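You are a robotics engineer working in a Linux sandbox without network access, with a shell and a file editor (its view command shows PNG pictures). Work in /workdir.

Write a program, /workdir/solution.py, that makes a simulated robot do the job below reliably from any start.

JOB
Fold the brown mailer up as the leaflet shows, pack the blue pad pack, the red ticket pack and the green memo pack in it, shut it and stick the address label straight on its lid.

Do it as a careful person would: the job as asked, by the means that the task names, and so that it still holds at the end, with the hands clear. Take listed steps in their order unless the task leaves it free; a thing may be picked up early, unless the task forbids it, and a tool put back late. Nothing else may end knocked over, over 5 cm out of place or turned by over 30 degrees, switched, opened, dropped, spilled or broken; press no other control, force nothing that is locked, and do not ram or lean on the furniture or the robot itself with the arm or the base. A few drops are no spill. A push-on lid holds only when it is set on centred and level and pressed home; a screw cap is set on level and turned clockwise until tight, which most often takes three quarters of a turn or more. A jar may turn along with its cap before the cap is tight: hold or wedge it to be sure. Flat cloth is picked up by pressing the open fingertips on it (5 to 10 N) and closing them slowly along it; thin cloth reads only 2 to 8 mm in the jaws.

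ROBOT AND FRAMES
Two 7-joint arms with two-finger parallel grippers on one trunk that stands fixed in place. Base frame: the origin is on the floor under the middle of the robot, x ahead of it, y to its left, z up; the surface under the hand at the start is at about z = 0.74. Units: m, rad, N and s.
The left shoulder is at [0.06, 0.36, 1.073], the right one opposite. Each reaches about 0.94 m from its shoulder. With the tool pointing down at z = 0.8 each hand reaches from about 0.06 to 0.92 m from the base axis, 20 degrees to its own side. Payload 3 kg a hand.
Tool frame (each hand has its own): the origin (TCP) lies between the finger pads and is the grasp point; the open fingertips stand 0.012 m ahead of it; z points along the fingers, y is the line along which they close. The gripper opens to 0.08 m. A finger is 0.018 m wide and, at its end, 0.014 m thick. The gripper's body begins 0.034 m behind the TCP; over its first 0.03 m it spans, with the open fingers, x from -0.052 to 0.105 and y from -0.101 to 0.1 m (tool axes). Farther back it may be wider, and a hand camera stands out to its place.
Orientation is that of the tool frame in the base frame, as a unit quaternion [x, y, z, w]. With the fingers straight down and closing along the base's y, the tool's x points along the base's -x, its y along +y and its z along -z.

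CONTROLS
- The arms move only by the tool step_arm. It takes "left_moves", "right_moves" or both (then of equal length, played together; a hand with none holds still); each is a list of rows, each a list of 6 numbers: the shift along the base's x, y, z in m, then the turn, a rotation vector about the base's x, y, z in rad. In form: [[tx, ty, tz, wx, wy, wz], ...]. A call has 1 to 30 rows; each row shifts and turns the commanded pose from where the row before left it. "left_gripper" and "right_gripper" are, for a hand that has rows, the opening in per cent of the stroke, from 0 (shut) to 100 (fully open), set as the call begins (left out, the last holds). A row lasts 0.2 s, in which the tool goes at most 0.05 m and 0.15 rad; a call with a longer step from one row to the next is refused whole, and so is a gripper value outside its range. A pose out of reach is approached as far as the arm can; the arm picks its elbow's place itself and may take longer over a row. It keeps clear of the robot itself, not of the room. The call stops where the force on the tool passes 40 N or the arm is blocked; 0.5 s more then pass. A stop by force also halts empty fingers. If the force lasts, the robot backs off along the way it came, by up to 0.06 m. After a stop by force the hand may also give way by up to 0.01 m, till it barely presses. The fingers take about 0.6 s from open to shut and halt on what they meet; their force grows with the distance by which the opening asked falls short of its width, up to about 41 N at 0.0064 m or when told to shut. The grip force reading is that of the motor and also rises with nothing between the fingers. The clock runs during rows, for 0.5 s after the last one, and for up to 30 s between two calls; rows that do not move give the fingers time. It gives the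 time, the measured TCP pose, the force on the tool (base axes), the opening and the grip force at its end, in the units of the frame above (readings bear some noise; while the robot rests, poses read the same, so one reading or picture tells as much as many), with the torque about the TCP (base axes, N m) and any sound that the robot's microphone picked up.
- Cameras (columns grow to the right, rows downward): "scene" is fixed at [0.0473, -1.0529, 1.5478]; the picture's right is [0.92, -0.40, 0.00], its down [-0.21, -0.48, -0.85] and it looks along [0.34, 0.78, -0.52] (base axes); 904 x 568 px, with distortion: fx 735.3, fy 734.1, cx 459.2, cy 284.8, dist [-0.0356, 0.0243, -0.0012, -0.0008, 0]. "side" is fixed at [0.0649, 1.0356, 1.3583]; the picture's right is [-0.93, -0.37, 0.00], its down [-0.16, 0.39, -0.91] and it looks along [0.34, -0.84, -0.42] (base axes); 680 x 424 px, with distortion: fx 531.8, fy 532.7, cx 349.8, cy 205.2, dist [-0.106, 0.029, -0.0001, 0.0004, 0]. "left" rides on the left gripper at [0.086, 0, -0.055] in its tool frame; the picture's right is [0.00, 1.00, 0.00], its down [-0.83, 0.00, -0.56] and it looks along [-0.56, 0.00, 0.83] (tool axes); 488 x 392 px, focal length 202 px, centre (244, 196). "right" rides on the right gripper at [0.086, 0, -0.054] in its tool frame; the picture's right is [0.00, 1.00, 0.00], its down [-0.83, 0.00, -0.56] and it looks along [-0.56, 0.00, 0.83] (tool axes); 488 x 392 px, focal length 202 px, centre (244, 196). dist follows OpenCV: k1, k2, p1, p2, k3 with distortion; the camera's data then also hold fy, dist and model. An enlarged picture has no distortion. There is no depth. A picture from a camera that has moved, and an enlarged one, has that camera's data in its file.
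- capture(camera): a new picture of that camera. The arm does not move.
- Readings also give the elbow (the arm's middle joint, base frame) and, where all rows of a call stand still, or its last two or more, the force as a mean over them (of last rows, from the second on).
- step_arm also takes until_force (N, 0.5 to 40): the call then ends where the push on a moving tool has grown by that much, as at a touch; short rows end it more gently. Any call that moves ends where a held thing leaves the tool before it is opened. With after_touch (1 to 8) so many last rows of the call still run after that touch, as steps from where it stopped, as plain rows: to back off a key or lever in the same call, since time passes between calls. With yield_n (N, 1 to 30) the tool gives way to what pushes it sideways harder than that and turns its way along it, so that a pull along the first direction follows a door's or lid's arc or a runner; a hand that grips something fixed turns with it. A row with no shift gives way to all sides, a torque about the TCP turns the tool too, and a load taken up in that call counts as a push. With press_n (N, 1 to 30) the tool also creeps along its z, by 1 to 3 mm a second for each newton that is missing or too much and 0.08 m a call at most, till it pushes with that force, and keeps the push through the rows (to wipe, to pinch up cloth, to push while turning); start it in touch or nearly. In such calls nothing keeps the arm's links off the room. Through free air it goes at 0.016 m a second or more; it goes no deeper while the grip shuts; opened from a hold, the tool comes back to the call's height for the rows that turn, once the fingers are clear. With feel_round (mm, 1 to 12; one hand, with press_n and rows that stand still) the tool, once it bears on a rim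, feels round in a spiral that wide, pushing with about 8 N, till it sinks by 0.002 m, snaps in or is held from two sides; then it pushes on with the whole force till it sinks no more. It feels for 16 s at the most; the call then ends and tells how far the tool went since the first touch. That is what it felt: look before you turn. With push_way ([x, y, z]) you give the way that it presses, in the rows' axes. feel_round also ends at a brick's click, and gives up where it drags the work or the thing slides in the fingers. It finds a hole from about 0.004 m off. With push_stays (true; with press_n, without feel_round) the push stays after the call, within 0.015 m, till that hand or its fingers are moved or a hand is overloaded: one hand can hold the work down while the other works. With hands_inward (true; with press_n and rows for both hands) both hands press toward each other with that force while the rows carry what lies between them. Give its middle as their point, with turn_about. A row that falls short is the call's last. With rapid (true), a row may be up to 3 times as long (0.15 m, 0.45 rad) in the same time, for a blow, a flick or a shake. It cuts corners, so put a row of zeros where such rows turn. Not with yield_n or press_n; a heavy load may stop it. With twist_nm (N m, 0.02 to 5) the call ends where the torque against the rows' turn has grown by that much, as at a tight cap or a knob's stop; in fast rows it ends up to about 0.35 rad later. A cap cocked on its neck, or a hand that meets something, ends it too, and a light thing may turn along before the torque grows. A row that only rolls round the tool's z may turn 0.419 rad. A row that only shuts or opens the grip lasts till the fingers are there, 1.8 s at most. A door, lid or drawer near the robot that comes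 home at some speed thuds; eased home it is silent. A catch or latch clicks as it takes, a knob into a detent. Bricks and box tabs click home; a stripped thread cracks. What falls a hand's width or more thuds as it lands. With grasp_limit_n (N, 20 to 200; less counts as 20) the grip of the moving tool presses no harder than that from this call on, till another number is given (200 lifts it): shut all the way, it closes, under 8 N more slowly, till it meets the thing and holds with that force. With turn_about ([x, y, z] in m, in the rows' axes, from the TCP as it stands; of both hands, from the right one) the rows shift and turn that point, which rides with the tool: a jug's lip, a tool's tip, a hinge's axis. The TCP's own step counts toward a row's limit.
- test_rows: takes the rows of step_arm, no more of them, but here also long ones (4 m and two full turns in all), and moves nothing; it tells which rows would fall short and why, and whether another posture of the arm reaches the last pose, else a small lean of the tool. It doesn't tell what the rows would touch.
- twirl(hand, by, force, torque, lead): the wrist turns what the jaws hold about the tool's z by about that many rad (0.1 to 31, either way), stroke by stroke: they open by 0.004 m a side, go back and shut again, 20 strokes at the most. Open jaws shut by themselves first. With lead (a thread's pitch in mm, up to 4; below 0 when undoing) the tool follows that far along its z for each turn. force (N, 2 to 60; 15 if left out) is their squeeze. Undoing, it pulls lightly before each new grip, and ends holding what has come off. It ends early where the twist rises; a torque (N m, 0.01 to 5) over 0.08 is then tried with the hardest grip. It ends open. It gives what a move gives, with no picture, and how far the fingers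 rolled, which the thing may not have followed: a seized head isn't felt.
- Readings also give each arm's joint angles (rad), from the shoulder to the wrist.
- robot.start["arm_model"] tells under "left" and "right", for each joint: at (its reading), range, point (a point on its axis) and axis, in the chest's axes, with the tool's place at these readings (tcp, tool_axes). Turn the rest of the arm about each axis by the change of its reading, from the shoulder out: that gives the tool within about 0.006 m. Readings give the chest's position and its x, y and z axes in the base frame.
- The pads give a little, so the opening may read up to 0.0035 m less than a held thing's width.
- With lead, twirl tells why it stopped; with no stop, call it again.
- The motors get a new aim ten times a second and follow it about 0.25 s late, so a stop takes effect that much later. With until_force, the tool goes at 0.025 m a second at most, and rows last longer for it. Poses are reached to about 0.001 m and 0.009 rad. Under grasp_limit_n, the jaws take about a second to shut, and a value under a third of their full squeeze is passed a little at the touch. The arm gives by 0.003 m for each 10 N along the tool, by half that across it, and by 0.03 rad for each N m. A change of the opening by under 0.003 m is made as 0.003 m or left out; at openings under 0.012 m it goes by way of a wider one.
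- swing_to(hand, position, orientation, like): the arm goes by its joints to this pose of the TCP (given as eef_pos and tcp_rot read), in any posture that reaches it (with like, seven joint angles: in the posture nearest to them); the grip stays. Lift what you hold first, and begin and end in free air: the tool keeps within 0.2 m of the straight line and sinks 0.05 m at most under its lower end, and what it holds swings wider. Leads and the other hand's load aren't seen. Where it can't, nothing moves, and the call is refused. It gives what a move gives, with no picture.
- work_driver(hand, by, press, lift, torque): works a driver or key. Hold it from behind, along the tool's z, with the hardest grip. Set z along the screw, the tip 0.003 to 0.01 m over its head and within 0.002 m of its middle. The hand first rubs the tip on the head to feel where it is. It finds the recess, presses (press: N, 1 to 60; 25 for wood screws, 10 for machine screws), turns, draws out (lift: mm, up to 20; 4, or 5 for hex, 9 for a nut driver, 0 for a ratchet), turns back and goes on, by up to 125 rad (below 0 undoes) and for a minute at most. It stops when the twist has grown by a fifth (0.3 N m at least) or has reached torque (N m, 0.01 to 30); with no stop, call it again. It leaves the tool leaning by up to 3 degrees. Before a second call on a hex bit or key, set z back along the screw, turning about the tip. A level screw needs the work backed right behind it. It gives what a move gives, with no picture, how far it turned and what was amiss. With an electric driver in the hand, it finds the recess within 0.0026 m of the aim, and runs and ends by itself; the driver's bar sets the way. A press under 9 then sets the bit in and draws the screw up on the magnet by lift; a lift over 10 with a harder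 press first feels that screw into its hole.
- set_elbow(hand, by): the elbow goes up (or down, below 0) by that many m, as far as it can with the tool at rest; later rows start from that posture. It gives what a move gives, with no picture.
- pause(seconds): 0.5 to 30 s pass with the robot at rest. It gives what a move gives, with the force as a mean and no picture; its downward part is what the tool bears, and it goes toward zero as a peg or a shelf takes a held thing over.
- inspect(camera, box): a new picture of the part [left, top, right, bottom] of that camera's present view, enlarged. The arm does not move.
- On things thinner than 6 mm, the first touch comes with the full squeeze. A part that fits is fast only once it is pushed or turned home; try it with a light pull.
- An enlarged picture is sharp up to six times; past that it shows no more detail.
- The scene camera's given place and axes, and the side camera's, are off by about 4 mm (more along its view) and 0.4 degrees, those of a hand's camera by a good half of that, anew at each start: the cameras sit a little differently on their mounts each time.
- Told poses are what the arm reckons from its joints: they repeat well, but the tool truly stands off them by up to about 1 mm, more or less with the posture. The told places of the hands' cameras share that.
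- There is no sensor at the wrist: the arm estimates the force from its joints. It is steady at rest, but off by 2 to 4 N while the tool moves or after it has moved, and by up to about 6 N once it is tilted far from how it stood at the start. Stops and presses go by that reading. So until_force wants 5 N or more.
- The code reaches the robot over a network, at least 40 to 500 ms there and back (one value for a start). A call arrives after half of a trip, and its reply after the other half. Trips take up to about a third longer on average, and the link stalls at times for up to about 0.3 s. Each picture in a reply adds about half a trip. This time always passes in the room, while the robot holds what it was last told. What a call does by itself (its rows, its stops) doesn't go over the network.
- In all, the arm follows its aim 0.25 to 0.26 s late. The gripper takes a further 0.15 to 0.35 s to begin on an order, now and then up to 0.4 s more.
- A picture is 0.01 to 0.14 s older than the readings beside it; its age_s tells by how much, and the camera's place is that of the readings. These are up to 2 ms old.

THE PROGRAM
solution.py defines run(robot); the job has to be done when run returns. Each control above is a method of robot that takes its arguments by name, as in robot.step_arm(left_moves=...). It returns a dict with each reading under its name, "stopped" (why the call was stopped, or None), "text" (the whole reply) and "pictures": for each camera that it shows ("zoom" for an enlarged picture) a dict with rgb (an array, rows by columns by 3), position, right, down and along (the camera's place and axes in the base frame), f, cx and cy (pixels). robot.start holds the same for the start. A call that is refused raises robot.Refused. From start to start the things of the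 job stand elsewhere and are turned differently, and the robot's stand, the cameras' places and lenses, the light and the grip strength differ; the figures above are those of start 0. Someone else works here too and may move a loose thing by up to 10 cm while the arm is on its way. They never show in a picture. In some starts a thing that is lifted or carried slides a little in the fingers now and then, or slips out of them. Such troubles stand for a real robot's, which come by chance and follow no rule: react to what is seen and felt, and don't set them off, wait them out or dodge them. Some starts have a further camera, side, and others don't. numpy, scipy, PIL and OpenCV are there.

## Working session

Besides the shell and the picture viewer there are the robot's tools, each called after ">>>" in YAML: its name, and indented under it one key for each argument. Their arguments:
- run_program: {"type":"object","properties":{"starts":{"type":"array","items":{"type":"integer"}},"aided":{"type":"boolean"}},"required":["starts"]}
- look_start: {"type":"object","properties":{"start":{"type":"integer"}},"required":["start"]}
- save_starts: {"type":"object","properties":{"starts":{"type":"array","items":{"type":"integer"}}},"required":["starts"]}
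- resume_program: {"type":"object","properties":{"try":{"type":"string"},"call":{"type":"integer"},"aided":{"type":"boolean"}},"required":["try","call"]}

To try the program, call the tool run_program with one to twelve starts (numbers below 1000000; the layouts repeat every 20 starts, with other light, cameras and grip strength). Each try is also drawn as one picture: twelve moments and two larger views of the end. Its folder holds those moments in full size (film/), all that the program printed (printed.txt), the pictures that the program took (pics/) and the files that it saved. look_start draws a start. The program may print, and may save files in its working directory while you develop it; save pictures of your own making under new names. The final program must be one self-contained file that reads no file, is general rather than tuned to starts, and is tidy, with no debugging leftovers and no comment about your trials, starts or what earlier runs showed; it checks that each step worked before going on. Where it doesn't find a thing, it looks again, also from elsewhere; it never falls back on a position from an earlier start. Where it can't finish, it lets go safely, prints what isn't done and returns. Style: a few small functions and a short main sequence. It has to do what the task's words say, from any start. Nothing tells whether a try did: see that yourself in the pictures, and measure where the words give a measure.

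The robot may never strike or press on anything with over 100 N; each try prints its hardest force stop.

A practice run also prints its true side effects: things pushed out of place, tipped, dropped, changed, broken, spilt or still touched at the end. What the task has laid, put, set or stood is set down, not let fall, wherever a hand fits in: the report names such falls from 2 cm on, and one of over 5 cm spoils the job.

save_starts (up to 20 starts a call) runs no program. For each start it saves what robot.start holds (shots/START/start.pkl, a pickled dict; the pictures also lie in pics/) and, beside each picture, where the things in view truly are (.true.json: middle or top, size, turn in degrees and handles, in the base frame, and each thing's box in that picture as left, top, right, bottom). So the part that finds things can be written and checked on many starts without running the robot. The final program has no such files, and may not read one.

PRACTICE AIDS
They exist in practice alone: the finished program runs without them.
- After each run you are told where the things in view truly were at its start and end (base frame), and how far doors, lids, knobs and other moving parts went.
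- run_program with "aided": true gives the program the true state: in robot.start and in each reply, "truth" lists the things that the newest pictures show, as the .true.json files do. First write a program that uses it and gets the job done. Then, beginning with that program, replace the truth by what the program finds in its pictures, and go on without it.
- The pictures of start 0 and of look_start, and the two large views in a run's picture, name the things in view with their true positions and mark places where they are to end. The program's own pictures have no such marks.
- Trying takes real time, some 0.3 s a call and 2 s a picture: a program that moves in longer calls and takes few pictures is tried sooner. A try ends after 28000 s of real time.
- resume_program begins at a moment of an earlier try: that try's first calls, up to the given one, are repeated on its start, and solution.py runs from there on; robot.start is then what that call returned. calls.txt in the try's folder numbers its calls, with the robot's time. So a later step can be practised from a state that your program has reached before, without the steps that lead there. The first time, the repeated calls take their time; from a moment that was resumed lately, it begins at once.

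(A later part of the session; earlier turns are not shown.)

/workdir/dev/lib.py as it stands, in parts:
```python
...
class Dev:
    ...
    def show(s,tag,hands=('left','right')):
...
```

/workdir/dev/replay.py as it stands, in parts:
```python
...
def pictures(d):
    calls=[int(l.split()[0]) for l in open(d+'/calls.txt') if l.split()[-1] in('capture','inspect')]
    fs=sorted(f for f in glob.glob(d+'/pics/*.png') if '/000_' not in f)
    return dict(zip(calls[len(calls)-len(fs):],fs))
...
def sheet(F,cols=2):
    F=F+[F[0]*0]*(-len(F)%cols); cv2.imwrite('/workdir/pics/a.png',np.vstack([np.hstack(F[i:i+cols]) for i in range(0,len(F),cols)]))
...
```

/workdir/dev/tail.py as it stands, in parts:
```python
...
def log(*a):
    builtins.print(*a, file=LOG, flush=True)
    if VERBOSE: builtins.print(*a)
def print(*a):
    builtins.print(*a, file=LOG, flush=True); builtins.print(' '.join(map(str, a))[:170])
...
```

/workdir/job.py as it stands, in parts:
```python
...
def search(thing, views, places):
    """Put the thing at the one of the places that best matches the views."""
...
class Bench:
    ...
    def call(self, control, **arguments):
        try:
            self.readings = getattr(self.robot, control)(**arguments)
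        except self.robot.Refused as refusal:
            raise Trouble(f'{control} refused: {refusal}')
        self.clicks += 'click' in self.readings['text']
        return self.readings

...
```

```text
truly, at the start (base frame, m): brown mailer middle [0.363, -0.102, 0.741], turned -110.0 degrees; blue pad pack middle [0.436, 0.201, 0.748], turned 97.0 degrees; brown mailer inside top [0.367, -0.104, 0.743], turned -110.0 degrees; red ticket pack middle [0.605, 0.192, 0.748], turned 84.0 degrees; green memo pack middle [0.326, 0.205, 0.748], turned 75.0 degrees; address label middle [0.532, -0.34, 0.816], turned -80.0 degrees; label feeder middle [0.584, -0.33, 0.777], turned -80.0 degrees; brown mailer left inner wall middle [0.43, 0.082, 0.741], turned to -0.0 degrees (shut 90.0, open 0.0); brown mailer left wall top middle [0.417, 0.046, 0.741], turned to -0.0 degrees (shut 90.0, open 0.0); brown mailer right lid wing middle [0.492, -0.253, 0.741], turned to 0.0 degrees (shut 90.0, open 0.0); brown mailer tuck flap middle [0.602, -0.189, 0.741], turned to -0.0 degrees (shut 90.0, open 0.0); brown mailer left outer wall middle [0.404, 0.01, 0.741], turned to -0.0 degrees (shut 90.0, open 0.0); brown mailer lid middle [0.526, -0.161, 0.741], turned to -0.0 degrees (shut 90.0, open 0.0); brown mailer left back ear middle [0.479, -0.035, 0.741], turned to 0.0 degrees (shut 90.0, open 0.0); brown mailer right back ear middle [0.409, -0.228, 0.741], turned to 0.0 degrees (shut 90.0, open 0.0); brown mailer left front ear middle [0.318, 0.023, 0.741], turned to -0.0 degrees (shut 90.0, open 0.0)
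truly, at the end (base frame, m): brown mailer middle [0.499, -0.005, 0.741], turned -91.0 degrees; blue pad pack middle [0.5, -0.009, 0.751], turned -91.0 degrees; brown mailer inside top [0.503, -0.005, 0.743], turned -91.0 degrees; red ticket pack middle [0.5, -0.003, 0.767], turned 89.0 degrees; green memo pack middle [0.499, -0.003, 0.783], turned 88.0 degrees; address label middle [0.502, -0.025, 0.812], turned -92.0 degrees; label feeder middle [0.584, -0.33, 0.777], turned -80.0 degrees; brown mailer right wall top middle [0.497, -0.085, 0.813], turned to 85.8 degrees (shut 90.0, open 0.0); brown mailer left wall top middle [0.501, 0.075, 0.813], turned to 83.6 degrees (shut 90.0, open 0.0); brown mailer right outer wall middle [0.497, -0.089, 0.777], turned to 89.6 degrees (shut 90.0, open 0.0); brown mailer right front ear middle [0.468, -0.085, 0.776], turned to 89.6 degrees (shut 90.0, open 0.0); brown mailer right lid wing middle [0.5, -0.077, 0.784], turned to 91.4 degrees (shut 90.0, open 0.0); brown mailer left outer wall middle [0.501, 0.078, 0.777], turned to 89.6 degrees (shut 90.0, open 0.0); brown mailer right inner wall middle [0.497, -0.082, 0.778], turned to 93.6 degrees (shut 90.0, open 0.0); brown mailer left front ear middle [0.472, 0.076, 0.776], turned to 89.5 degrees (shut 90.0, open 0.0); brown mailer left lid wing middle [0.503, 0.067, 0.784], turned to 89.2 degrees (shut 90.0, open 0.0)
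truly, parts that move: brown mailer left inner wall turns from 90 (shut) to 0 (open) degrees: -0 at the start, -0 to 109.5 on the way, 95.8 at the end; brown mailer left wall top turns from 90 (shut) to 0 (open) degrees: -0 at the start, -0 to 91.3 on the way, 83.6 at the end; brown mailer right lid wing turns from 90 (shut) to 0 (open) degrees: 0 at the start, -12 to 163.1 on the way, 91.4 at the end; brown mailer tuck flap turns from 90 (shut) to 0 (open) degrees: -0 at the start, -0 to 114.1 on the way, 88.1 at the end; brown mailer left outer wall turns from 90 (shut) to 0 (open) degrees: -0 at the start, -0 to 90.3 on the way, 89.6 at the end; brown mailer lid turns from 90 (shut) to 0 (open) degrees: -0 at the start, -101.8 to 91.5 on the way, 91.5 at the end; brown mailer left back ear turns from 90 (shut) to 0 (open) degrees: 0 at the start, -22.5 to 152.7 on the way, 89.5 at the end; brown mailer right back ear turns from 90 (shut) to 0 (open) degrees: 0 at the start, -22.5 to 166.1 on the way, 89.9 at the end
END #550 1250s cpu 77

start 167: the program ran to its end; ended at 1239 s after 545 calls; force stops 0; side effects: none; picture: runs/109_start167/film.png
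truly, at the start (base frame, m): brown mailer middle [0.492, -0.128, 0.741], turned -91.0 degrees; blue pad pack middle [0.752, 0.134, 0.748], turned 48.0 degrees; brown mailer inside top [0.496, -0.128, 0.743], turned -91.0 degrees; red ticket pack middle [0.393, 0.155, 0.748], turned 97.0 degrees; green memo pack middle [0.542, 0.174, 0.748], turned 7.0 degrees; address label middle [0.59, -0.323, 0.816], turned -101.0 degrees; label feeder middle [0.642, -0.333, 0.777], turned -101.0 degrees; brown mailer right lid wing middle [0.662, -0.229, 0.741], turned to 0.0 degrees (shut 90.0, open 0.0); brown mailer right back ear middle [0.576, -0.232, 0.741], turned to 0.0 degrees (shut 90.0, open 0.0); brown mailer lid middle [0.664, -0.131, 0.741], turned to -0.0 degrees (shut 90.0, open 0.0); brown mailer back wall middle [0.579, -0.13, 0.741], turned to -0.0 degrees (shut 90.0, open 0.0); brown mailer right outer wall middle [0.49, -0.247, 0.741], turned to -0.0 degrees (shut 90.0, open 0.0); brown mailer right wall top middle [0.489, -0.286, 0.741], turned to -0.0 degrees (shut 90.0, open 0.0); brown mailer right inner wall middle [0.489, -0.324, 0.741], turned to -0.0 degrees (shut 90.0, open 0.0); brown mailer tuck flap middle [0.746, -0.132, 0.741], turned to -0.0 degrees (shut 90.0, open 0.0); brown mailer left inner wall middle [0.494, 0.067, 0.741], turned to -0.0 degrees (shut 90.0, open 0.0)
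truly, at the end (base frame, m): brown mailer middle [0.5, 0.006, 0.741], turned -89.0 degrees; blue pad pack middle [0.5, 0.005, 0.751], turned 91.0 degrees; brown mailer inside top [0.504, 0.006, 0.743], turned -89.0 degrees; red ticket pack middle [0.5, 0.006, 0.767], turned -90.0 degrees; green memo pack middle [0.5, 0.007, 0.783], turned 90.0 degrees; address label middle [0.501, -0.011, 0.812], turned -89.0 degrees; brown mailer right wall top middle [0.501, -0.074, 0.813], turned to 87.3 degrees (shut 90.0, open 0.0); brown mailer left wall top middle [0.5, 0.087, 0.813], turned to 87.9 degrees (shut 90.0, open 0.0); label feeder middle [0.642, -0.332, 0.777], turned -101.0 degrees; brown mailer right outer wall middle [0.501, -0.077, 0.777], turned to 89.6 degrees (shut 90.0, open 0.0); brown mailer left outer wall middle [0.5, 0.09, 0.777], turned to 89.6 degrees (shut 90.0, open 0.0); brown mailer right front ear middle [0.472, -0.074, 0.776], turned to 89.5 degrees (shut 90.0, open 0.0); brown mailer left front ear middle [0.47, 0.086, 0.776], turned to 89.5 degrees (shut 90.0, open 0.0); brown mailer right lid wing middle [0.503, -0.065, 0.784], turned to 90.7 degrees (shut 90.0, open 0.0); brown mailer left lid wing middle [0.502, 0.079, 0.784], turned to 89.2 degrees (shut 90.0, open 0.0); brown mailer right inner wall middle [0.501, -0.07, 0.778], turned to 92.1 degrees (shut 90.0, open 0.0)
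truly, parts that move: brown mailer right lid wing turns from 90 (shut) to 0 (open) degrees: 0 at the start, -11.4 to 164.2 on the way, 90.7 at the end; brown mailer right back ear turns from 90 (shut) to 0 (open) degrees: 0 at the start, -22.5 to 166.8 on the way, 90 at the end; brown mailer lid turns from 90 (shut) to 0 (open) degrees: -0 at the start, -102.7 to 91.5 on the way, 91.5 at the end; brown mailer back wall turns from 90 (shut) to 0 (open) degrees: -0 at the start, -0 to 146 on the way, 91.1 at the end; brown mailer right outer wall turns from 90 (shut) to 0 (open) degrees: -0 at the start, -0 to 90.3 on the way, 89.6 at the end; brown mailer right wall top turns from 90 (shut) to 0 (open) degrees: -0 at the start, -0.4 to 98.7 on the way, 87.3 at the end; brown mailer right inner wall turns from 90 (shut) to 0 (open) degrees: -0 at the start, -0 to 119.1 on the way, 92.1 at the end; brown mailer tuck flap turns from 90 (shut) to 0 (open) degrees: -0 at the start, -0 to 114.4 on the way, 88.1 at the end
END #545 1239s cpu 75

start 168: the program ran to its end; ended at 1566 s after 655 calls; force stops 1, the hardest at 44 N; side effects: blue pad pack was let fall 4 cm into its place; picture: runs/109_start168/film.png
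truly, at the start (base frame, m): brown mailer middle [0.367, -0.053, 0.741], turned -106.0 degrees; blue pad pack middle [0.519, 0.225, 0.748], turned -174.0 degrees; brown mailer inside top [0.371, -0.055, 0.743], turned -106.0 degrees; red ticket pack middle [0.56, 0.128, 0.748], turned -166.0 degrees; green memo pack middle [0.378, 0.264, 0.748], turned 37.0 degrees; address label middle [0.484, -0.309, 0.816], turned -92.0 degrees; label feeder middle [0.537, -0.311, 0.777], turned -92.0 degrees; brown mailer right lid wing middle [0.505, -0.195, 0.741], turned to 0.0 degrees (shut 90.0, open 0.0); brown mailer lid middle [0.533, -0.101, 0.741], turned to -0.0 degrees (shut 90.0, open 0.0); brown mailer tuck flap middle [0.612, -0.124, 0.741], turned to -0.0 degrees (shut 90.0, open 0.0); brown mailer right back ear middle [0.421, -0.176, 0.741], turned to 0.0 degrees (shut 90.0, open 0.0); brown mailer back wall middle [0.451, -0.078, 0.741], turned to -0.0 degrees (shut 90.0, open 0.0); brown mailer left inner wall middle [0.422, 0.135, 0.741], turned to -0.0 degrees (shut 90.0, open 0.0); brown mailer left lid wing middle [0.56, -0.007, 0.741], turned to 0.0 degrees (shut 90.0, open 0.0); brown mailer left wall top middle [0.411, 0.098, 0.741], turned to -0.0 degrees (shut 90.0, open 0.0); brown mailer right outer wall middle [0.335, -0.168, 0.741], turned to -0.0 degrees (shut 90.0, open 0.0)
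truly, at the end (base frame, m): brown mailer middle [0.418, 0.057, 0.741], turned -90.0 degrees; blue pad pack middle [0.421, 0.046, 0.751], turned -95.0 degrees; brown mailer inside top [0.422, 0.057, 0.743], turned -90.0 degrees; red ticket pack middle [0.431, 0.077, 0.767], turned -89.0 degrees; green memo pack middle [0.412, 0.032, 0.783], turned 88.0 degrees; address label middle [0.484, -0.309, 0.816], turned -92.0 degrees; label feeder middle [0.537, -0.311, 0.777], turned -92.0 degrees; brown mailer right inner wall middle [0.418, -0.071, 0.795], turned to 57.3 degrees (shut 90.0, open 0.0); brown mailer left wall top middle [0.418, 0.137, 0.813], turned to 84.7 degrees (shut 90.0, open 0.0); brown mailer right wall top middle [0.418, -0.094, 0.767], turned to 58.4 degrees (shut 90.0, open 0.0); brown mailer left lid wing middle [0.416, 0.13, 0.795], turned to 89.0 degrees (shut 90.0, open 0.0); brown mailer left outer wall middle [0.418, 0.141, 0.777], turned to 89.6 degrees (shut 90.0, open 0.0); brown mailer left back ear middle [0.446, 0.137, 0.775], turned to 89.5 degrees (shut 90.0, open 0.0); brown mailer left inner wall middle [0.418, 0.134, 0.779], turned to 94.7 degrees (shut 90.0, open 0.0); brown mailer right lid wing middle [0.416, -0.014, 0.795], turned to 91.9 degrees (shut 90.0, open 0.0); brown mailer right outer wall middle [0.418, -0.06, 0.752], turned to 17.9 degrees (shut 90.0, open 0.0)
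truly, parts that move: brown mailer right lid wing turns from 90 (shut) to 0 (open) degrees: 0 at the start, -12.6 to 165.8 on the way, 91.9 at the end; brown mailer lid turns from 90 (shut) to 0 (open) degrees: -0 at the start, -103 to 80.1 on the way, 79.5 at the end; brown mailer tuck flap turns from 90 (shut) to 0 (open) degrees: -0 at the start, -0 to 114.6 on the way, 98.7 at the end; brown mailer right back ear turns from 90 (shut) to 0 (open) degrees: 0 at the start, -20.5 to 166.8 on the way, 96.9 at the end; brown mailer back wall turns from 90 (shut) to 0 (open) degrees: -0 at the start, -0 to 145.3 on the way, 90.7 at the end; brown mailer left inner wall turns from 90 (shut) to 0 (open) degrees: -0 at the start, -0 to 108.1 on the way, 94.7 at the end; brown mailer left lid wing turns from 90 (shut) to 0 (open) degrees: 0 at the start, -0.6 to 161.7 on the way, 89 at the end; brown mailer left wall top turns from 90 (shut) to 0 (open) degrees: -0 at the start, -0 to 92.2 on the way, 84.7 at the end
shut the lid: the fold "lid" stands at 78 degrees
   #489 tuck_in stopped in row 3 (left hand): the force on the tool passed its limit at 44 N (the readings []
shut the lid: the fold "lid" stands at 113 degrees
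 #503 1251s pin_rim brown NOT FOUND [415.9  58.2  -0. ] q0.33 s0.98 
 #512 1268s pin_rim brown NOT FOUND [413.2  53.5  -1.2] q0.37 s0.98 
 #518 1282s pin_rim brown NOT FOUND [415.4  57.6   0.1] q0.33 s0.98 
shut the lid: the brown mailer does not stay in place
 #526 1296s pin_rim brown NOT FOUND [416.5  57.3   0.5] q0.39 s0.96 
 #532 1310s pin_rim brown NOT FOUND [416.6  57.1   0.7] q0.39 s0.96 
 #538 1323s pin_rim brown NOT FOUND [416.5  57.    0.5] q0.36 s0.98 
 #544 1337s pin_rim brown NOT FOUND [416.5  57.1   0.6] q0.53 s0.95 
shut the lid: the brown mailer does not stay in place
 #553 1352s pin_rim brown NOT FOUND [416.3  56.9   0.5] q0.52 s0.96 
 #559 1365s pin_rim brown NOT FOUND [416.4  56.7   0.6] q0.54 s0.96 
 #565 1378s pin_rim brown NOT FOUND [416.5  57.2   0.6] q0.36 s0.95 
shut the lid: right hand: nothing under the fingers
 #582 1411s pin_rim brown NOT FOUND [415.8  56.9   0.2] q0.36 s0.96 
 #588 1424s pin_rim brown NOT FOUND [415.6  57.4   0.3] q0.33 s0.96 
 #594 1438s pin_rim brown NOT FOUND [415.7  57.5   0.3] q0.53 s0.98 
shut the lid: right hand: nothing under the fingers
 #611 1470s pin_rim brown NOT FOUND [414.8  57.   -0.4] q0.36 s0.96 
 #617 1484s pin_rim brown NOT FOUND [414.7  57.4  -0.3] q0.39 s0.96 
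 #626 1501s pin_rim brown NOT FOUND [412.1  40.9  -0.4] q0.43 s0.93 
shut the lid: the brown mailer does not stay in place
 #634 1516s pin_rim brown NOT FOUND [415.   57.   -0.4] q0.36 s0.96 
 #640 1530s pin_rim brown NOT FOUND [414.3  57.8  -0.5] q0.38 s0.98 
 #646 1543s pin_rim brown NOT FOUND [414.8  57.4  -0.4] q0.38 s0.98 
 #652 1557s pin_rim brown NOT FOUND [414.6  57.6  -0.5] q0.40 s0.98 
shut the lid: the brown mailer does not stay in place
NOT DONE

start 170: the program ran to its end; ended at 1213 s after 527 calls; force stops 0; side effects: none; picture: runs/109_start170/film.png
truly, at the start (base frame, m): brown mailer middle [0.527, -0.008, 0.741], turned -105.0 degrees; blue pad pack middle [0.729, 0.252, 0.748], turned 151.0 degrees; brown mailer inside top [0.531, -0.009, 0.743], turned -105.0 degrees; red ticket pack middle [0.733, 0.136, 0.748], turned 30.0 degrees; green memo pack middle [0.49, 0.24, 0.748], turned 83.0 degrees; address label middle [0.643, -0.294, 0.816], turned -89.0 degrees; label feeder middle [0.696, -0.293, 0.777], turned -89.0 degrees; brown mailer right back ear middle [0.583, -0.13, 0.741], turned to 0.0 degrees (shut 90.0, open 0.0); brown mailer right inner wall middle [0.477, -0.198, 0.741], turned to -0.0 degrees (shut 90.0, open 0.0); brown mailer right wall top middle [0.486, -0.161, 0.741], turned to -0.0 degrees (shut 90.0, open 0.0); brown mailer right lid wing middle [0.667, -0.147, 0.741], turned to 0.0 degrees (shut 90.0, open 0.0); brown mailer right outer wall middle [0.496, -0.123, 0.741], turned to -0.0 degrees (shut 90.0, open 0.0); brown mailer left inner wall middle [0.577, 0.181, 0.741], turned to -0.0 degrees (shut 90.0, open 0.0); brown mailer back wall middle [0.611, -0.031, 0.741], turned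 to -0.0 degrees (shut 90.0, open 0.0); brown mailer left wall top middle [0.567, 0.144, 0.741], turned to -0.0 degrees (shut 90.0, open 0.0); brown mailer lid middle [0.693, -0.053, 0.741], turned to -0.0 degrees (shut 90.0, open 0.0)
truly, at the end (base frame, m): brown mailer middle [0.504, 0.002, 0.741], turned -91.0 degrees; blue pad pack middle [0.506, 0.004, 0.751], turned -90.0 degrees; brown mailer inside top [0.508, 0.002, 0.743], turned -91.0 degrees; red ticket pack middle [0.506, 0.005, 0.767], turned 90.0 degrees; green memo pack middle [0.505, 0.006, 0.783], turned 89.0 degrees; address label middle [0.509, -0.016, 0.812], turned -92.0 degrees; brown mailer right wall top middle [0.503, -0.078, 0.813], turned to 86.6 degrees (shut 90.0, open 0.0); brown mailer left wall top middle [0.506, 0.083, 0.813], turned to 84.4 degrees (shut 90.0, open 0.0); brown mailer right outer wall middle [0.503, -0.081, 0.777], turned to 89.6 degrees (shut 90.0, open 0.0); brown mailer left outer wall middle [0.506, 0.086, 0.777], turned to 89.6 degrees (shut 90.0, open 0.0); brown mailer right front ear middle [0.474, -0.077, 0.776], turned to 89.7 degrees (shut 90.0, open 0.0); brown mailer left front ear middle [0.477, 0.083, 0.776], turned to 89.5 degrees (shut 90.0, open 0.0); brown mailer right lid wing middle [0.505, -0.069, 0.784], turned to 92.1 degrees (shut 90.0, open 0.0); brown mailer right inner wall middle [0.503, -0.074, 0.778], turned to 92.8 degrees (shut 90.0, open 0.0); brown mailer left lid wing middle [0.508, 0.074, 0.784], turned to 90.6 degrees (shut 90.0, open 0.0); brown mailer left inner wall middle [0.506, 0.079, 0.779], turned to 95.0 degrees (shut 90.0, open 0.0)
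truly, parts that move: brown mailer right back ear turns from 90 (shut) to 0 (open) degrees: 0 at the start, -14.9 to 167.8 on the way, 90 at the end; brown mailer right inner wall turns from 90 (shut) to 0 (open) degrees: -0 at the start, -0 to 110.2 on the way, 92.8 at the end; brown mailer right wall top turns from 90 (shut) to 0 (open) degrees: -0 at the start, -0.4 to 99.2 on the way, 86.6 at the end; brown mailer right lid wing turns from 90 (shut) to 0 (open) degrees: 0 at the start, -13.2 to 165.8 on the way, 92.1 at the end; brown mailer right outer wall turns from 90 (shut) to 0 (open) degrees: -0 at the start, -0 to 90.4 on the way, 89.6 at the end; brown mailer left inner wall turns from 90 (shut) to 0 (open) degrees: -0 at the start, -0 to 112.1 on the way, 95 at the end; brown mailer back wall turns from 90 (shut) to 0 (open) degrees: -0 at the start, -0 to 143.4 on the way, 91 at the end; brown mailer left wall top turns from 90 (shut) to 0 (open) degrees: -0 at the start, -0 to 90 on the way, 84.4 at the end
END #527 1213s cpu 72
```

```bash
cd /workdir; sed -n '/== 5/,$p' runs/109_start168/log.txt | grep -v " L " | cut -c1-170 | head -90
```

```text
== 5 close the right side #229 598s cpu 39
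 #231 598s locate_all brown [497.4   4.6  14.4] q0.99 s0.98 
 #231 598s locate_all blue [697.5 270.2 -22.4] q1.00 s0.75
 #231 598s locate_all red [718.1 172.3   0.7] q0.67 s0.75
 #231 598s locate_all green [568.9 300.2  -0.1] q1.00 s0.75
  place [486. 100. -15.]
 #235 610s hold_front brown [498.1   4.3  14.3] q0.98 s0.96 
 #242 625s action brown [485.3  99.8 -14.9] q1.00 s0.54 
 #254 664s crease brown [485.  100.1 -15. ] q1.00 s0.55 back=91 rbe=90
 #262 691s crease brown [485.2 100.5 -14.6] q1.00 s0.54 rfe=90
   #281 squeeze_side stopped in row 4 (right hand): the held thing left the tool; the commanded pose is now the ['heard: click']
   #288 lock_side touch [3, 2] 
== 6 fold the right wing #291 763s cpu 44
 #293 763s locate_all brown [490.6 100.1 -14. ] q0.99 s0.79 
 #293 763s locate_all blue [697.  271.3 -22.4] q0.93 s0.75
 #293 763s locate_all red [717.5 171.4   1.1] q0.80 s0.83
 #293 763s locate_all green [568.5 300.9  -0.1] q0.92 s0.83
  place [510.  -32.    7.5]
 #297 775s hold_side brown [493.  100.6 -14.1] q0.98 s0.71 
 #303 788s action brown [506.4 -32.5   7.3] q1.00 s0.80 
 #312 815s crease brown [506.9 -32.3   7.7] q1.00 s0.73 rwing=92
== 7 fold the left wing and the tuck #315 825s cpu 48
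 #317 825s locate_all brown [507.2 -32.7   7.8] q1.00 s0.82 
 #317 825s locate_all blue [697.5 269.5 -22.4] q1.00 s0.75
 #317 825s locate_all red [718.1 175.3   1. ] q0.78 s0.83
 #317 825s locate_all green [568.8 299.7  -0.2] q1.00 s0.75
  place [498.   40.   -7.5]
 #321 834s hold_side brown [509.2 -32.6   7.8] q1.00 s0.79 
 #327 844s action brown [495.9  42.6  -7. ] q0.98 s0.73 
 #336 869s crease brown [495.1  42.9  -6.9] q1.00 s0.79 lwing=92
 #346 897s crease brown [495.3  42.7  -7.1] q1.00 s0.66 lid=-60 tuck=59
== 8 put the packs in #349 907s cpu 52
 #351 907s locate_all brown [494.1  44.2  -9.4] q0.90 s0.84 
 #351 907s locate_all blue [697.4 270.4 -22.5] q1.00 s0.75
 #351 907s locate_all red [718.  171.9  -0.7] q0.68 s0.75
 #351 907s locate_all green [568.7 299.7  -0.1] q0.88 s0.75
  place [462.    4.   -7.5]
 #355 916s hold_front brown [494.3  44.   -9.4] q0.96 s0.79 
 #362 930s action brown [461.1   4.9  -7.8] q0.94 s0.77 
 #369 948s pin_rim brown [455.3   5.2 -11. ] q0.79 s0.66 
 #372 952s pin_rim brown [460.4   5.8  -8.5] q0.85 s0.75 
 #375 956s pin_rim brown [456.5   4.5 -10.8] q0.78 s0.68 
   #377 pin_rim touch [4, 1] 
 #380 964s put_in brown [457.6   0.2 -10.4] q0.79 s0.73 
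 #380 964s put_in blue [697.8 269.8 -22.3] q1.00 s0.75
 #384 974s fetch blue [699.2 272.  -22.6] q0.96 s0.75
 #397 1006s put_in brown [456.3   7.9  -9.2] q0.80 s0.84 
 #397 1006s put_in red [717.8 176.3  -0.9] q0.84 s0.75
 #401 1015s fetch red [720.2 171.7   0.4] q1.00 s0.75
 #404 1020s fetch red [720.2 171.5   0.4] q1.00 s0.75
 #417 1050s put_in brown [454.8  12.4  -7. ] q0.82 s0.82 
 #417 1050s put_in green [568.5 300.1  -0.4] q1.00 s0.75
 #421 1060s fetch green [567.7 302.4  -0.9] q1.00 s0.58
== 9 shut the lid #434 1095s cpu 67
 #436 1095s shut_lid brown [456.7  31.6  -3.9] q0.82 s0.88 
 #440 1104s pin_rim brown [452.6  29.6  -6.6] q0.66 s0.79 
 #443 1108s pin_rim brown [453.2  31.4  -6.1] q0.70 s0.79 
   #445 pin_rim touch [4, 2] 
 #448 1115s work brown [450.7  29.9  -7.8] q0.64 s0.71 
 #459 1156s crease brown [453.   29.7  -6.7] q0.68 s0.91 lid=34
   #465 tuck_in left F [-2.4  4.  24. ]
 #469 1181s crease brown [452.1  34.5  -4.4] q0.79 s0.93 lid=78
shut the lid: the fold "lid" stands at 78 degrees
 #474 1190s shut_lid brown [448.1  42.   -7.6] q0.83 s0.98 
 #478 1197s pin_rim brown [446.6  39.8  -9.1] q0.81 s0.89 
   #480 pin_rim touch [5, 1] 
 #483 1204s work brown [445.7  41.3 -10.1] q0.72 s0.95 
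   #486 tuck_in left F [-0.7  1.9 39.3]
   #487 tuck_in left F [ 8.4 -1.3 29.3]
   #488 tuck_in left F [ 4.  -7.4 33.3]
   #489 tuck_in stopped in row 3 (left hand): the force on the tool passed its limit at 44 N (the readings []
   #491 tuck_in left F [-2.3 -5.1 15.4]
 #495 1234s crease brown [427.3  52.7   0.5] q0.65 s0.96 lid=113
shut the lid: the fold "lid" stands at 113 degrees
   #496 let_go right F [ 7.3 -1.9 22.5]
 #500 1244s shut_lid brown [415.9  58.2  -0. ] q0.75 s0.96 
 #503 1251s pin_rim brown NOT FOUND [415.9  58.2  -0. ] q0.33 s0.98 
 #506 1259s pin_rim brown [415.7  57.8   0.2] q0.76 s0.98 
 #509 1264s pin_rim brown [413.2  53.5  -1.2] q0.68 s0.98 
 #512 1268s pin_rim brown NOT FOUND [413.2  53.5  -1.2] q0.37 s0.98 
 #515 1277s pin_rim brown [415.4  57.6   0.1] q0.76 s0.96 
 #518 1282s pin_rim brown NOT FOUND [415.4  57.6   0.1] q0.33 s0.98 
 #521 1290s pin_rim brown [415.8  58.1   0.1] q0.76 s0.96 
shut the lid: the brown mailer does not stay in place
 #523 1290s shut_lid brown [416.5  57.3   0.5] q0.74 s0.96 
 #526 1296s pin_rim brown NOT FOUND [416.5  57.3   0.5] q0.39 s0.96 
 #529 1305s pin_rim brown [416.6  57.1   0.7] q0.74 s0.96 
 #532 1310s pin_rim brown NOT FOUND [416.6  57.1   0.7] q0.39 s0.96 
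 #535 1318s pin_rim brown [416.5  57.    0.5] q0.74 s0.96 
 #538 1323s pin_rim brown NOT FOUND [416.5  57.    0.5] q0.36 s0.98 
```

View /workdir/runs/109_start168/film.png

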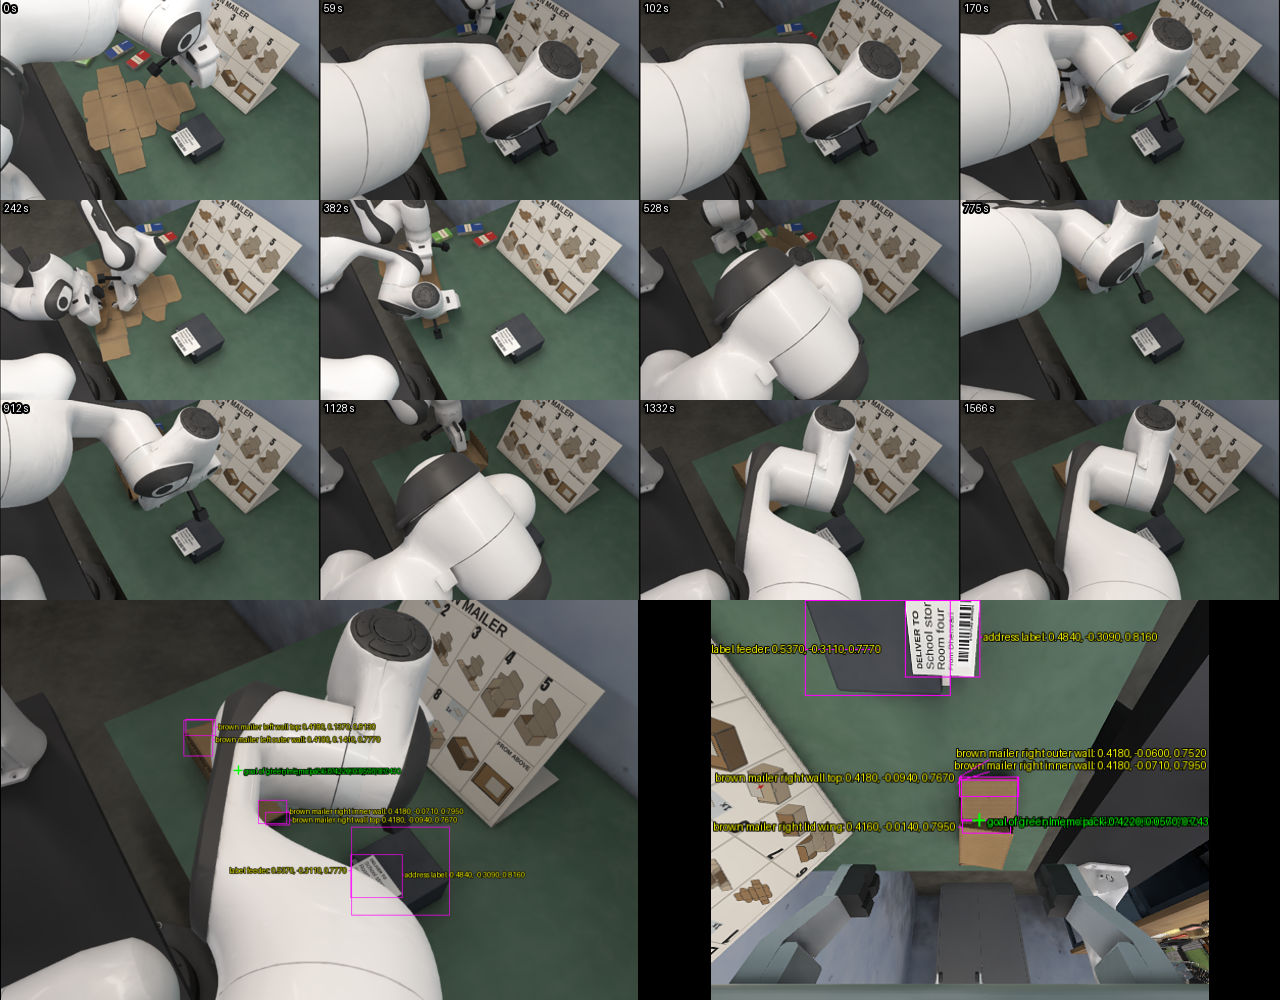

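```bash
cd /workdir && export OMP_NUM_THREADS=1 OPENBLAS_NUM_THREADS=1; grep -n -E " L |lock_side|squeeze" runs/109_start168/log.txt | cut -c1-150; sed -n '275,292p;316,351p' runs/109_start168/calls.txt | cut -c1-200; cat dev/replay.py | head -40; cat dev/locks.py
```

```text
57:    #218 L -- z30.6 w9.3 F1
58:    #219 L -- z30.6 w9.3 F1
59:   #220 lock_side  ['heard: click']
60:    #220 L P22 z29.2 w9.4 F24
61:    #221 L -- z30.9 w9.4 F-2
62:    #222 L -- z33.8 w13.8 F1
63:   #223 lock_side touch [6, 2] 
64:    #223 L -- z28.2 w13.6 F4
65:    #224 L -- z42.0 w39.7 F1
66:    #225 L -- z130.2 w39.7 F2
77:   #281 squeeze_side stopped in row 4 (right hand): the held thing left the tool; the commanded pose is now the ['heard: click']
78:    #287 L -- z32.5 w13.1 F-0
79:   #288 lock_side touch [3, 2] 
80:    #288 L -- z29.9 w13.1 F1
81:    #289 L -- z42.2 w40.2 F-1
82:    #290 L -- z129.5 w40.2 F-1
275 726.5 s step_arm
276 728.8 s step_arm
277 730.2 s step_arm
278 732.5 s step_arm
279 734.5 s step_arm
280 736.3 s step_arm
281 738.2 s step_arm
282 740.0 s step_arm
283 741.7 s step_arm
284 745.1 s step_arm
285 746.9 s step_arm
286 749.9 s step_arm
287 751.9 s step_arm
288 754.4 s step_arm
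289 756.4 s step_arm
290 758.0 s step_arm
291 762.6 s step_arm
292 762.9 s capture
316 825.3 s capture
317 825.8 s capture
318 829.0 s swing_to
319 834.1 s step_arm
320 834.4 s capture
321 834.8 s capture
322 837.3 s step_arm
323 839.7 s step_arm
324 842.4 s step_arm
325 844.1 s step_arm
326 844.5 s capture
327 845.0 s capture
328 846.9 s swing_to
329 851.3 s step_arm
330 853.1 s step_arm
331 859.9 s step_arm
332 861.6 s step_arm
333 864.4 s step_arm
334 868.7 s step_arm
335 869.0 s capture
336 869.5 s capture
337 874.1 s step_arm
338 875.7 s step_arm
339 880.7 s step_arm
340 886.8 s step_arm
341 889.3 s step_arm
342 892.2 s step_arm
343 894.0 s step_arm
344 897.0 s step_arm
345 897.2 s capture
346 897.7 s capture
347 900.9 s step_arm
348 902.7 s step_arm
349 907.2 s step_arm
350 907.5 s capture
351 908.0 s capture
"""python dev/replay.py run call [colour] : redo a look, draw it"""
import sys,glob,pickle,time; sys.path[:0]=['/workdir','/workdir/dev']
from job import *; from tools import load
np.set_printoptions(precision=1,suppress=True,linewidth=200)
SHORT=lambda n:(n.replace('brown mailer ','').replace('lid wing','wing').replace('wall top','top').replace(' wall','').replace(' flap',''))
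def pictures(d):
    calls=[int(l.split()[0]) for l in open(d+'/calls.txt') if l.split()[-1] in('capture','inspect')]
    fs=sorted(f for f in glob.glob(d+'/pics/*.png') if '/000_' not in f)
    return dict(zip(calls[len(calls)-len(fs):],fs))
def looks(d):
    P=pictures(d)
    for L in pickle.load(open(d+'/looks.pkl','rb')):
        if not all(c in P and h in P[c] for c,h in L['views']): P={c+1:f for c,f in P.items()}
        L['files']=[P[c] for c,h in L['views']]; L['dir']=d; yield L
def own(p,h,L,i):
    r,d,a=[np.array(p[k]) for k in('right','down','along')]; T=np.eye(4); T[:3,:3]=np.c_[-.829*d-.559*a,r,-.559*d+.829*a]; T[:3,3]=1000*np.array(p['position'])-TABLE-T[:3,:3]@[86,0,-54.5]
    w=L['widths'][i] if 'widths' in L else 80 if T[2,3]>200 else 3 if L['before']['state'].get('back',0)>60 else 65
    return [placed(T,s) for s in gripper_solids(w)]
def restore(L):
    pics=[load(f) for f in L['files']]; views=[View(p,L['cams'][h][1],L['cams'][h][0],own(p,h,L,i)) for i,(p,(c,h)) in enumerate(zip(pics,L['views']))]
    B=L['before']; th=Pack(B['name'],B['colour'],B['length'],B['width']) if 'length' in B else Thing(B['name'],B['colour'],mailer_panels() if B['colour']=='brown' else B['panels']); th.state.update(B['state']); th.slack=dict(B['slack']); th.fresh=list(B['fresh'])
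    return th,views,pics
def draw(views,th,pics,sc=.75):
    F=[]
    for v,p in zip(views,pics):
        im=cv2.resize(p['rgb'][:,:,::-1],None,fx=2,fy=2)
        for s in th.solids(th.frame): cv2.polylines(im,[cv2.convexHull(np.clip(v.project(v.seen(s)),-3000,3000).astype(np.float32)).astype(np.int32)],True,(255,255,0),1)
        for x,y in v.outline(th).astype(int): cv2.circle(im,(int(x),int(y)),2,(255,0,255),-1)
        F.append(cv2.resize(im,None,fx=sc,fy=sc,interpolation=cv2.INTER_AREA))
    return F
def sheet(F,cols=2):
    F=F+[F[0]*0]*(-len(F)%cols); cv2.imwrite('/workdir/pics/a.png',np.vstack([np.hstack(F[i:i+cols]) for i in range(0,len(F),cols)]))
def versus(th,T):
    t=T.get(th.name); o=''
    if t: e=th.place-[1000*t['centre'][0],1000*t['centre'][1],t['yaw']+90*(th.colour in('brown','white'))]; e[2]=(e[2]+90)%180-90; o=f"err{e} tilt{th.state['pitch']:.0f}/{t['tilt']}"
    now={SHORT(n):t['now'] for n,t in T.items() if 'now' in t}
    return o+' '+' '.join(f'{k}={th.state[k]:.0f}/{now[k]:.0f}' for k in th.panels if k in now and (k in th.fresh or abs(now[k]-th.state[k])>3))
if __name__=='__main__':
    d=glob.glob(f'/workdir/runs/{sys.argv[1]}*')[0]; F=[]; col=(sys.argv[3:] or ['brown'])[0]
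    for n in eval(sys.argv[2]+','):
import sys,glob,re
for r in sys.argv[1:]:
    for d in sorted(glob.glob(f'/workdir/runs/{r}*')):
        t=open(d+'/log.txt').read(); o=d[-8:]
        for k in (4,5):
            m=re.search(rf'== {k} .*?(?=== {k+1}|\Z)',t,re.S)
            if not m: continue
            s=m.group(0); L=[l for l in s.split('\n') if 'lock_side' in l or 'squeeze_side' in l]
            o+=' | '+''.join('C' if 'click' in l else 's' if 'squeeze' in l else 'f' for l in L).ljust(12)
            e=re.findall(r'crease brown \[(.*?)\]',s); a=re.findall(r'action brown \[(.*?)\]',s); p=re.findall(r'place \[(.*?)\]',s)
            o+=f' {e[-1] if e else ""} pl {p[0] if p else ""}'
        print(o)
```

```bash
cd /workdir && cat > dev/seat.py <<'E'
import sys,glob,re
for r in sys.argv[1:]:
    for d in sorted(glob.glob(f'/workdir/runs/{r}*')):
        try: t=open(d+'/log.txt').read()
        except Exception: continue
        for k in (4,5):
            m=re.search(rf'== {k} .*?(?=== {k+1}|\Z)',t,re.S)
            if not m: continue
            o=''; L=m.group(0).split('\n')
            for i,l in enumerate(L):
                if 'squeeze_side' in l and 'click' in l: o+=' SQCLICK'
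                elif 'lock_side' in l and 'click' in l: o+=' C:'
                elif 'lock_side' in l and 'touch' in l: o+=' seat:'+re.search(r'z(\S+)',L[i+1]).group(1)
                elif 'lock_side' in l and 'limit' in l: o+=' J'+re.search(r'at (\d+) N',l).group(1)+':'
                elif ' L P' in l: o+=' '+re.search(r'P(\d+) z(\S+) w(\d+)',l).expand(r'\1/\3=\2')
                elif 'did not lock' in l: o+=' || '
            print(d[-12:],'LR'[k-4],o)
E
python dev/seat.py 103 104 105 106 109
```

```text
103_start127 L 
103_start127 R 
106_start131 L  C: 22/9=29.6 seat:28.7
106_start131 R  22/9=29.5 C: 22/13=27.6 seat:27.8
106_start132 L  22/9=29.7 C: 22/13=28.0 seat:28.1
106_start132 R  22/9=30.3 22/13=29.5 C: 26/9=28.7 seat:27.6
106_start133 L  C: 22/9=28.5 seat:27.7
106_start133 R  22/9=30.2 22/13=29.7 C: 26/9=28.6 seat:27.8
106_start136 L  22/9=30.3 J45: 22/13=29.8 seat:30.0 ||  22/9=30.5 22/12=29.6 26/9=29.5 C: 26/13=28.6 seat:27.9
106_start136 R  22/9=30.6 22/14=29.9 26/9=29.9 C: 26/13=27.5 seat:27.8
106_start137 L  C: 22/9=28.9 seat:28.4
106_start137 R  22/9=29.9 C: 22/13=27.5 seat:27.9
106_start138 L  C: 22/9=29.0 seat:27.6
106_start138 R  22/9=30.6 22/14=29.6 C: 26/9=28.5 seat:27.6
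106_start139 L  22/9=29.7 C: 22/13=27.7 seat:27.9
106_start139 R  22/9=30.8 22/14=29.9 26/9=29.9 C: 26/13=27.6 seat:27.7
106_start140 L  C: 22/9=29.8 seat:28.2
106_start140 R  22/9=30.3 22/13=29.7 26/9=28.9 C: 26/13=27.4 seat:27.6
106_start147 L  22/9=30.5 C: 22/13=28.1 seat:28.4
106_start147 R  22/9=29.2 C: 22/13=27.7 seat:27.8
106_start148 L  C: 22/9=29.1 seat:28.5
106_start148 R  C: 22/9=29.1 seat:28.1
106_start150 L  C: 22/9=28.6 seat:27.9
106_start150 R  22/9=31.5 22/12=30.9 C: 26/9=29.7 seat:29.0
109_start141 L  C: 22/9=28.3 seat:27.7
109_start141 R  22/9=30.3 22/13=29.9 C: 26/9=28.7 seat:27.8
109_start142 L  22/9=30.7 22/13=30.0 26/9=30.1 26/13=29.8 C: 28/9=29.3 seat:28.3
109_start142 R  22/9=30.4 22/12=29.7 26/9=30.4 26/13=30.0 C: 28/9=28.8 seat:28.1
109_start143 L  22/9=29.5 C: 22/13=27.4 seat:27.6
109_start143 R  22/9=30.8 22/13=30.1 C: 26/9=29.1 seat:27.8
109_start144 L  22/9=30.5 22/13=29.6 C: 26/9=29.4 seat:27.6
109_start144 R  22/9=30.6 22/13=30.0 26/9=30.3 26/13=29.9 C: 28/9=29.0 seat:28.1
109_start145 L  22/9=29.2 C: 22/13=27.6 seat:28.0
109_start145 R  22/9=29.2 C: 22/13=26.9 seat:27.0
109_start153 L  22/9=29.3 C: 22/13=27.8 seat:28.0
109_start153 R  22/8=31.0 22/12=29.6 26/9=30.4 26/13=29.6 C: 28/9=29.8 seat:27.9
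109_start154 L  C: 22/9=28.9 seat:28.1
109_start154 R  C: 22/9=28.7 seat:27.6
109_start157 L  C: 22/9=29.7 seat:28.1
109_start157 R  22/9=30.9 22/13=30.1 C: 26/9=29.1 seat:28.0
109_start160 L  C: 22/9=29.3 seat:28.4
109_start160 R  22/9=30.6 22/13=30.0 C: 26/9=28.9 seat:28.0
109_start167 L  C: 22/9=29.1 seat:28.3
109_start167 R  22/8=30.8 22/13=29.8 C: 26/9=29.1 seat:27.7
109_start168 L  C: 22/9=29.2 seat:28.2
109_start168 R  SQCLICK seat:29.9
109_start170 L  22/9=29.1 C: 22/13=28.0 seat:27.6
109_start170 R  22/9=30.4 C: 22/13=27.6 seat:27.6
```

```bash
cd /workdir && export OMP_NUM_THREADS=1 OPENBLAS_NUM_THREADS=1; cat > dev/show.py <<'E'
"""python dev/show.py RUN call[:x0,y0,x1,y1] ... -> pics/a.png"""
import sys,glob; sys.path[:0]=['/workdir','/workdir/dev']
from replay import *
d=glob.glob(f'/workdir/runs/{sys.argv[1]}*')[0]; P=pictures(d); F=[]
for a in sys.argv[2:]:
    c,*b=a.split(':'); im=cv2.imread(P[int(c)])
    if b: x0,y0,x1,y1=eval(b[0]); im=im[y0:y1,x0:x1]
    im=cv2.resize(im,(488,392),interpolation=cv2.INTER_CUBIC); cv2.putText(im,f'{c} {P[int(c)][-9:-4]}',(5,20),0,.6,(0,255,255),2); F.append(im)
sheet(F,3)
E
python dev/show.py 109_start168 292:144,40,344,200 293:144,40,344,200 296 316:144,40,344,200 320 345 346:144,40,344,200 350:144,40,344,200 351:144,40,344,200
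```

```text
(no output)
```

View /workdir/pics/a.png

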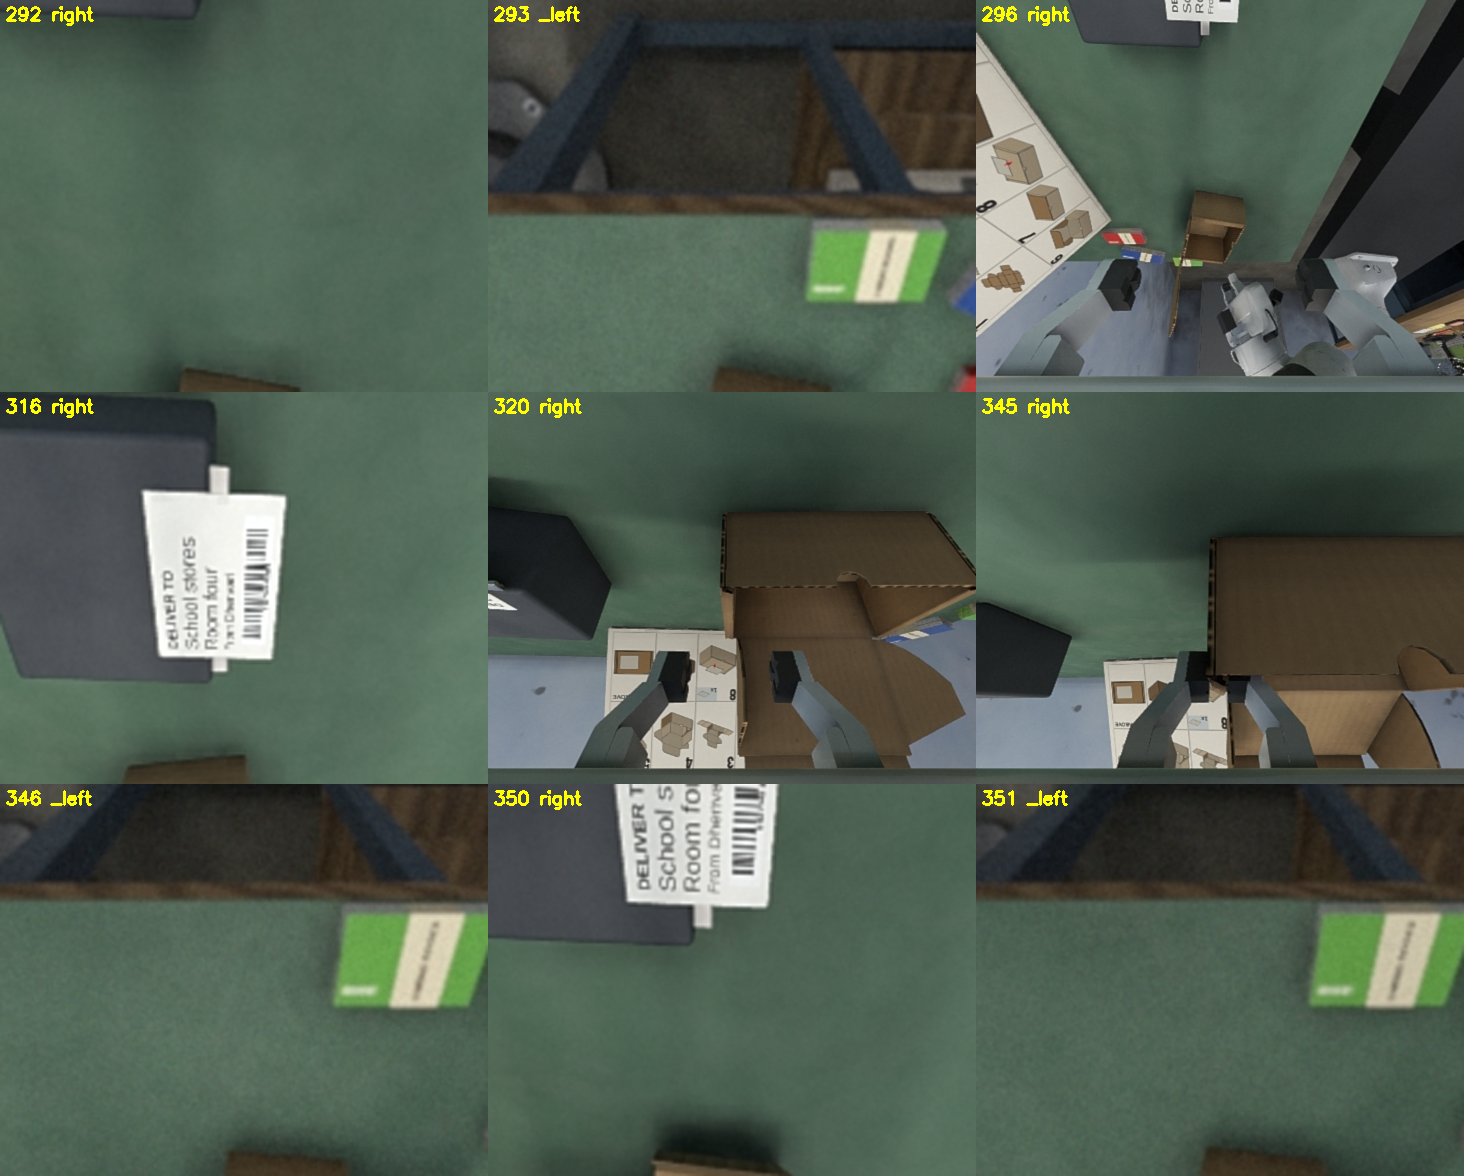

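```bash
cd /workdir && export OMP_NUM_THREADS=1 OPENBLAS_NUM_THREADS=1; python dev/show.py 109_start168 292:164,165,324,295 311:164,165,324,295 316:164,165,324,295 320:164,110,344,260 326:164,110,344,300 335:164,110,344,300 346:164,165,324,295 350:164,165,324,295 351:164,165,324,295
```

```text
(no output)
```

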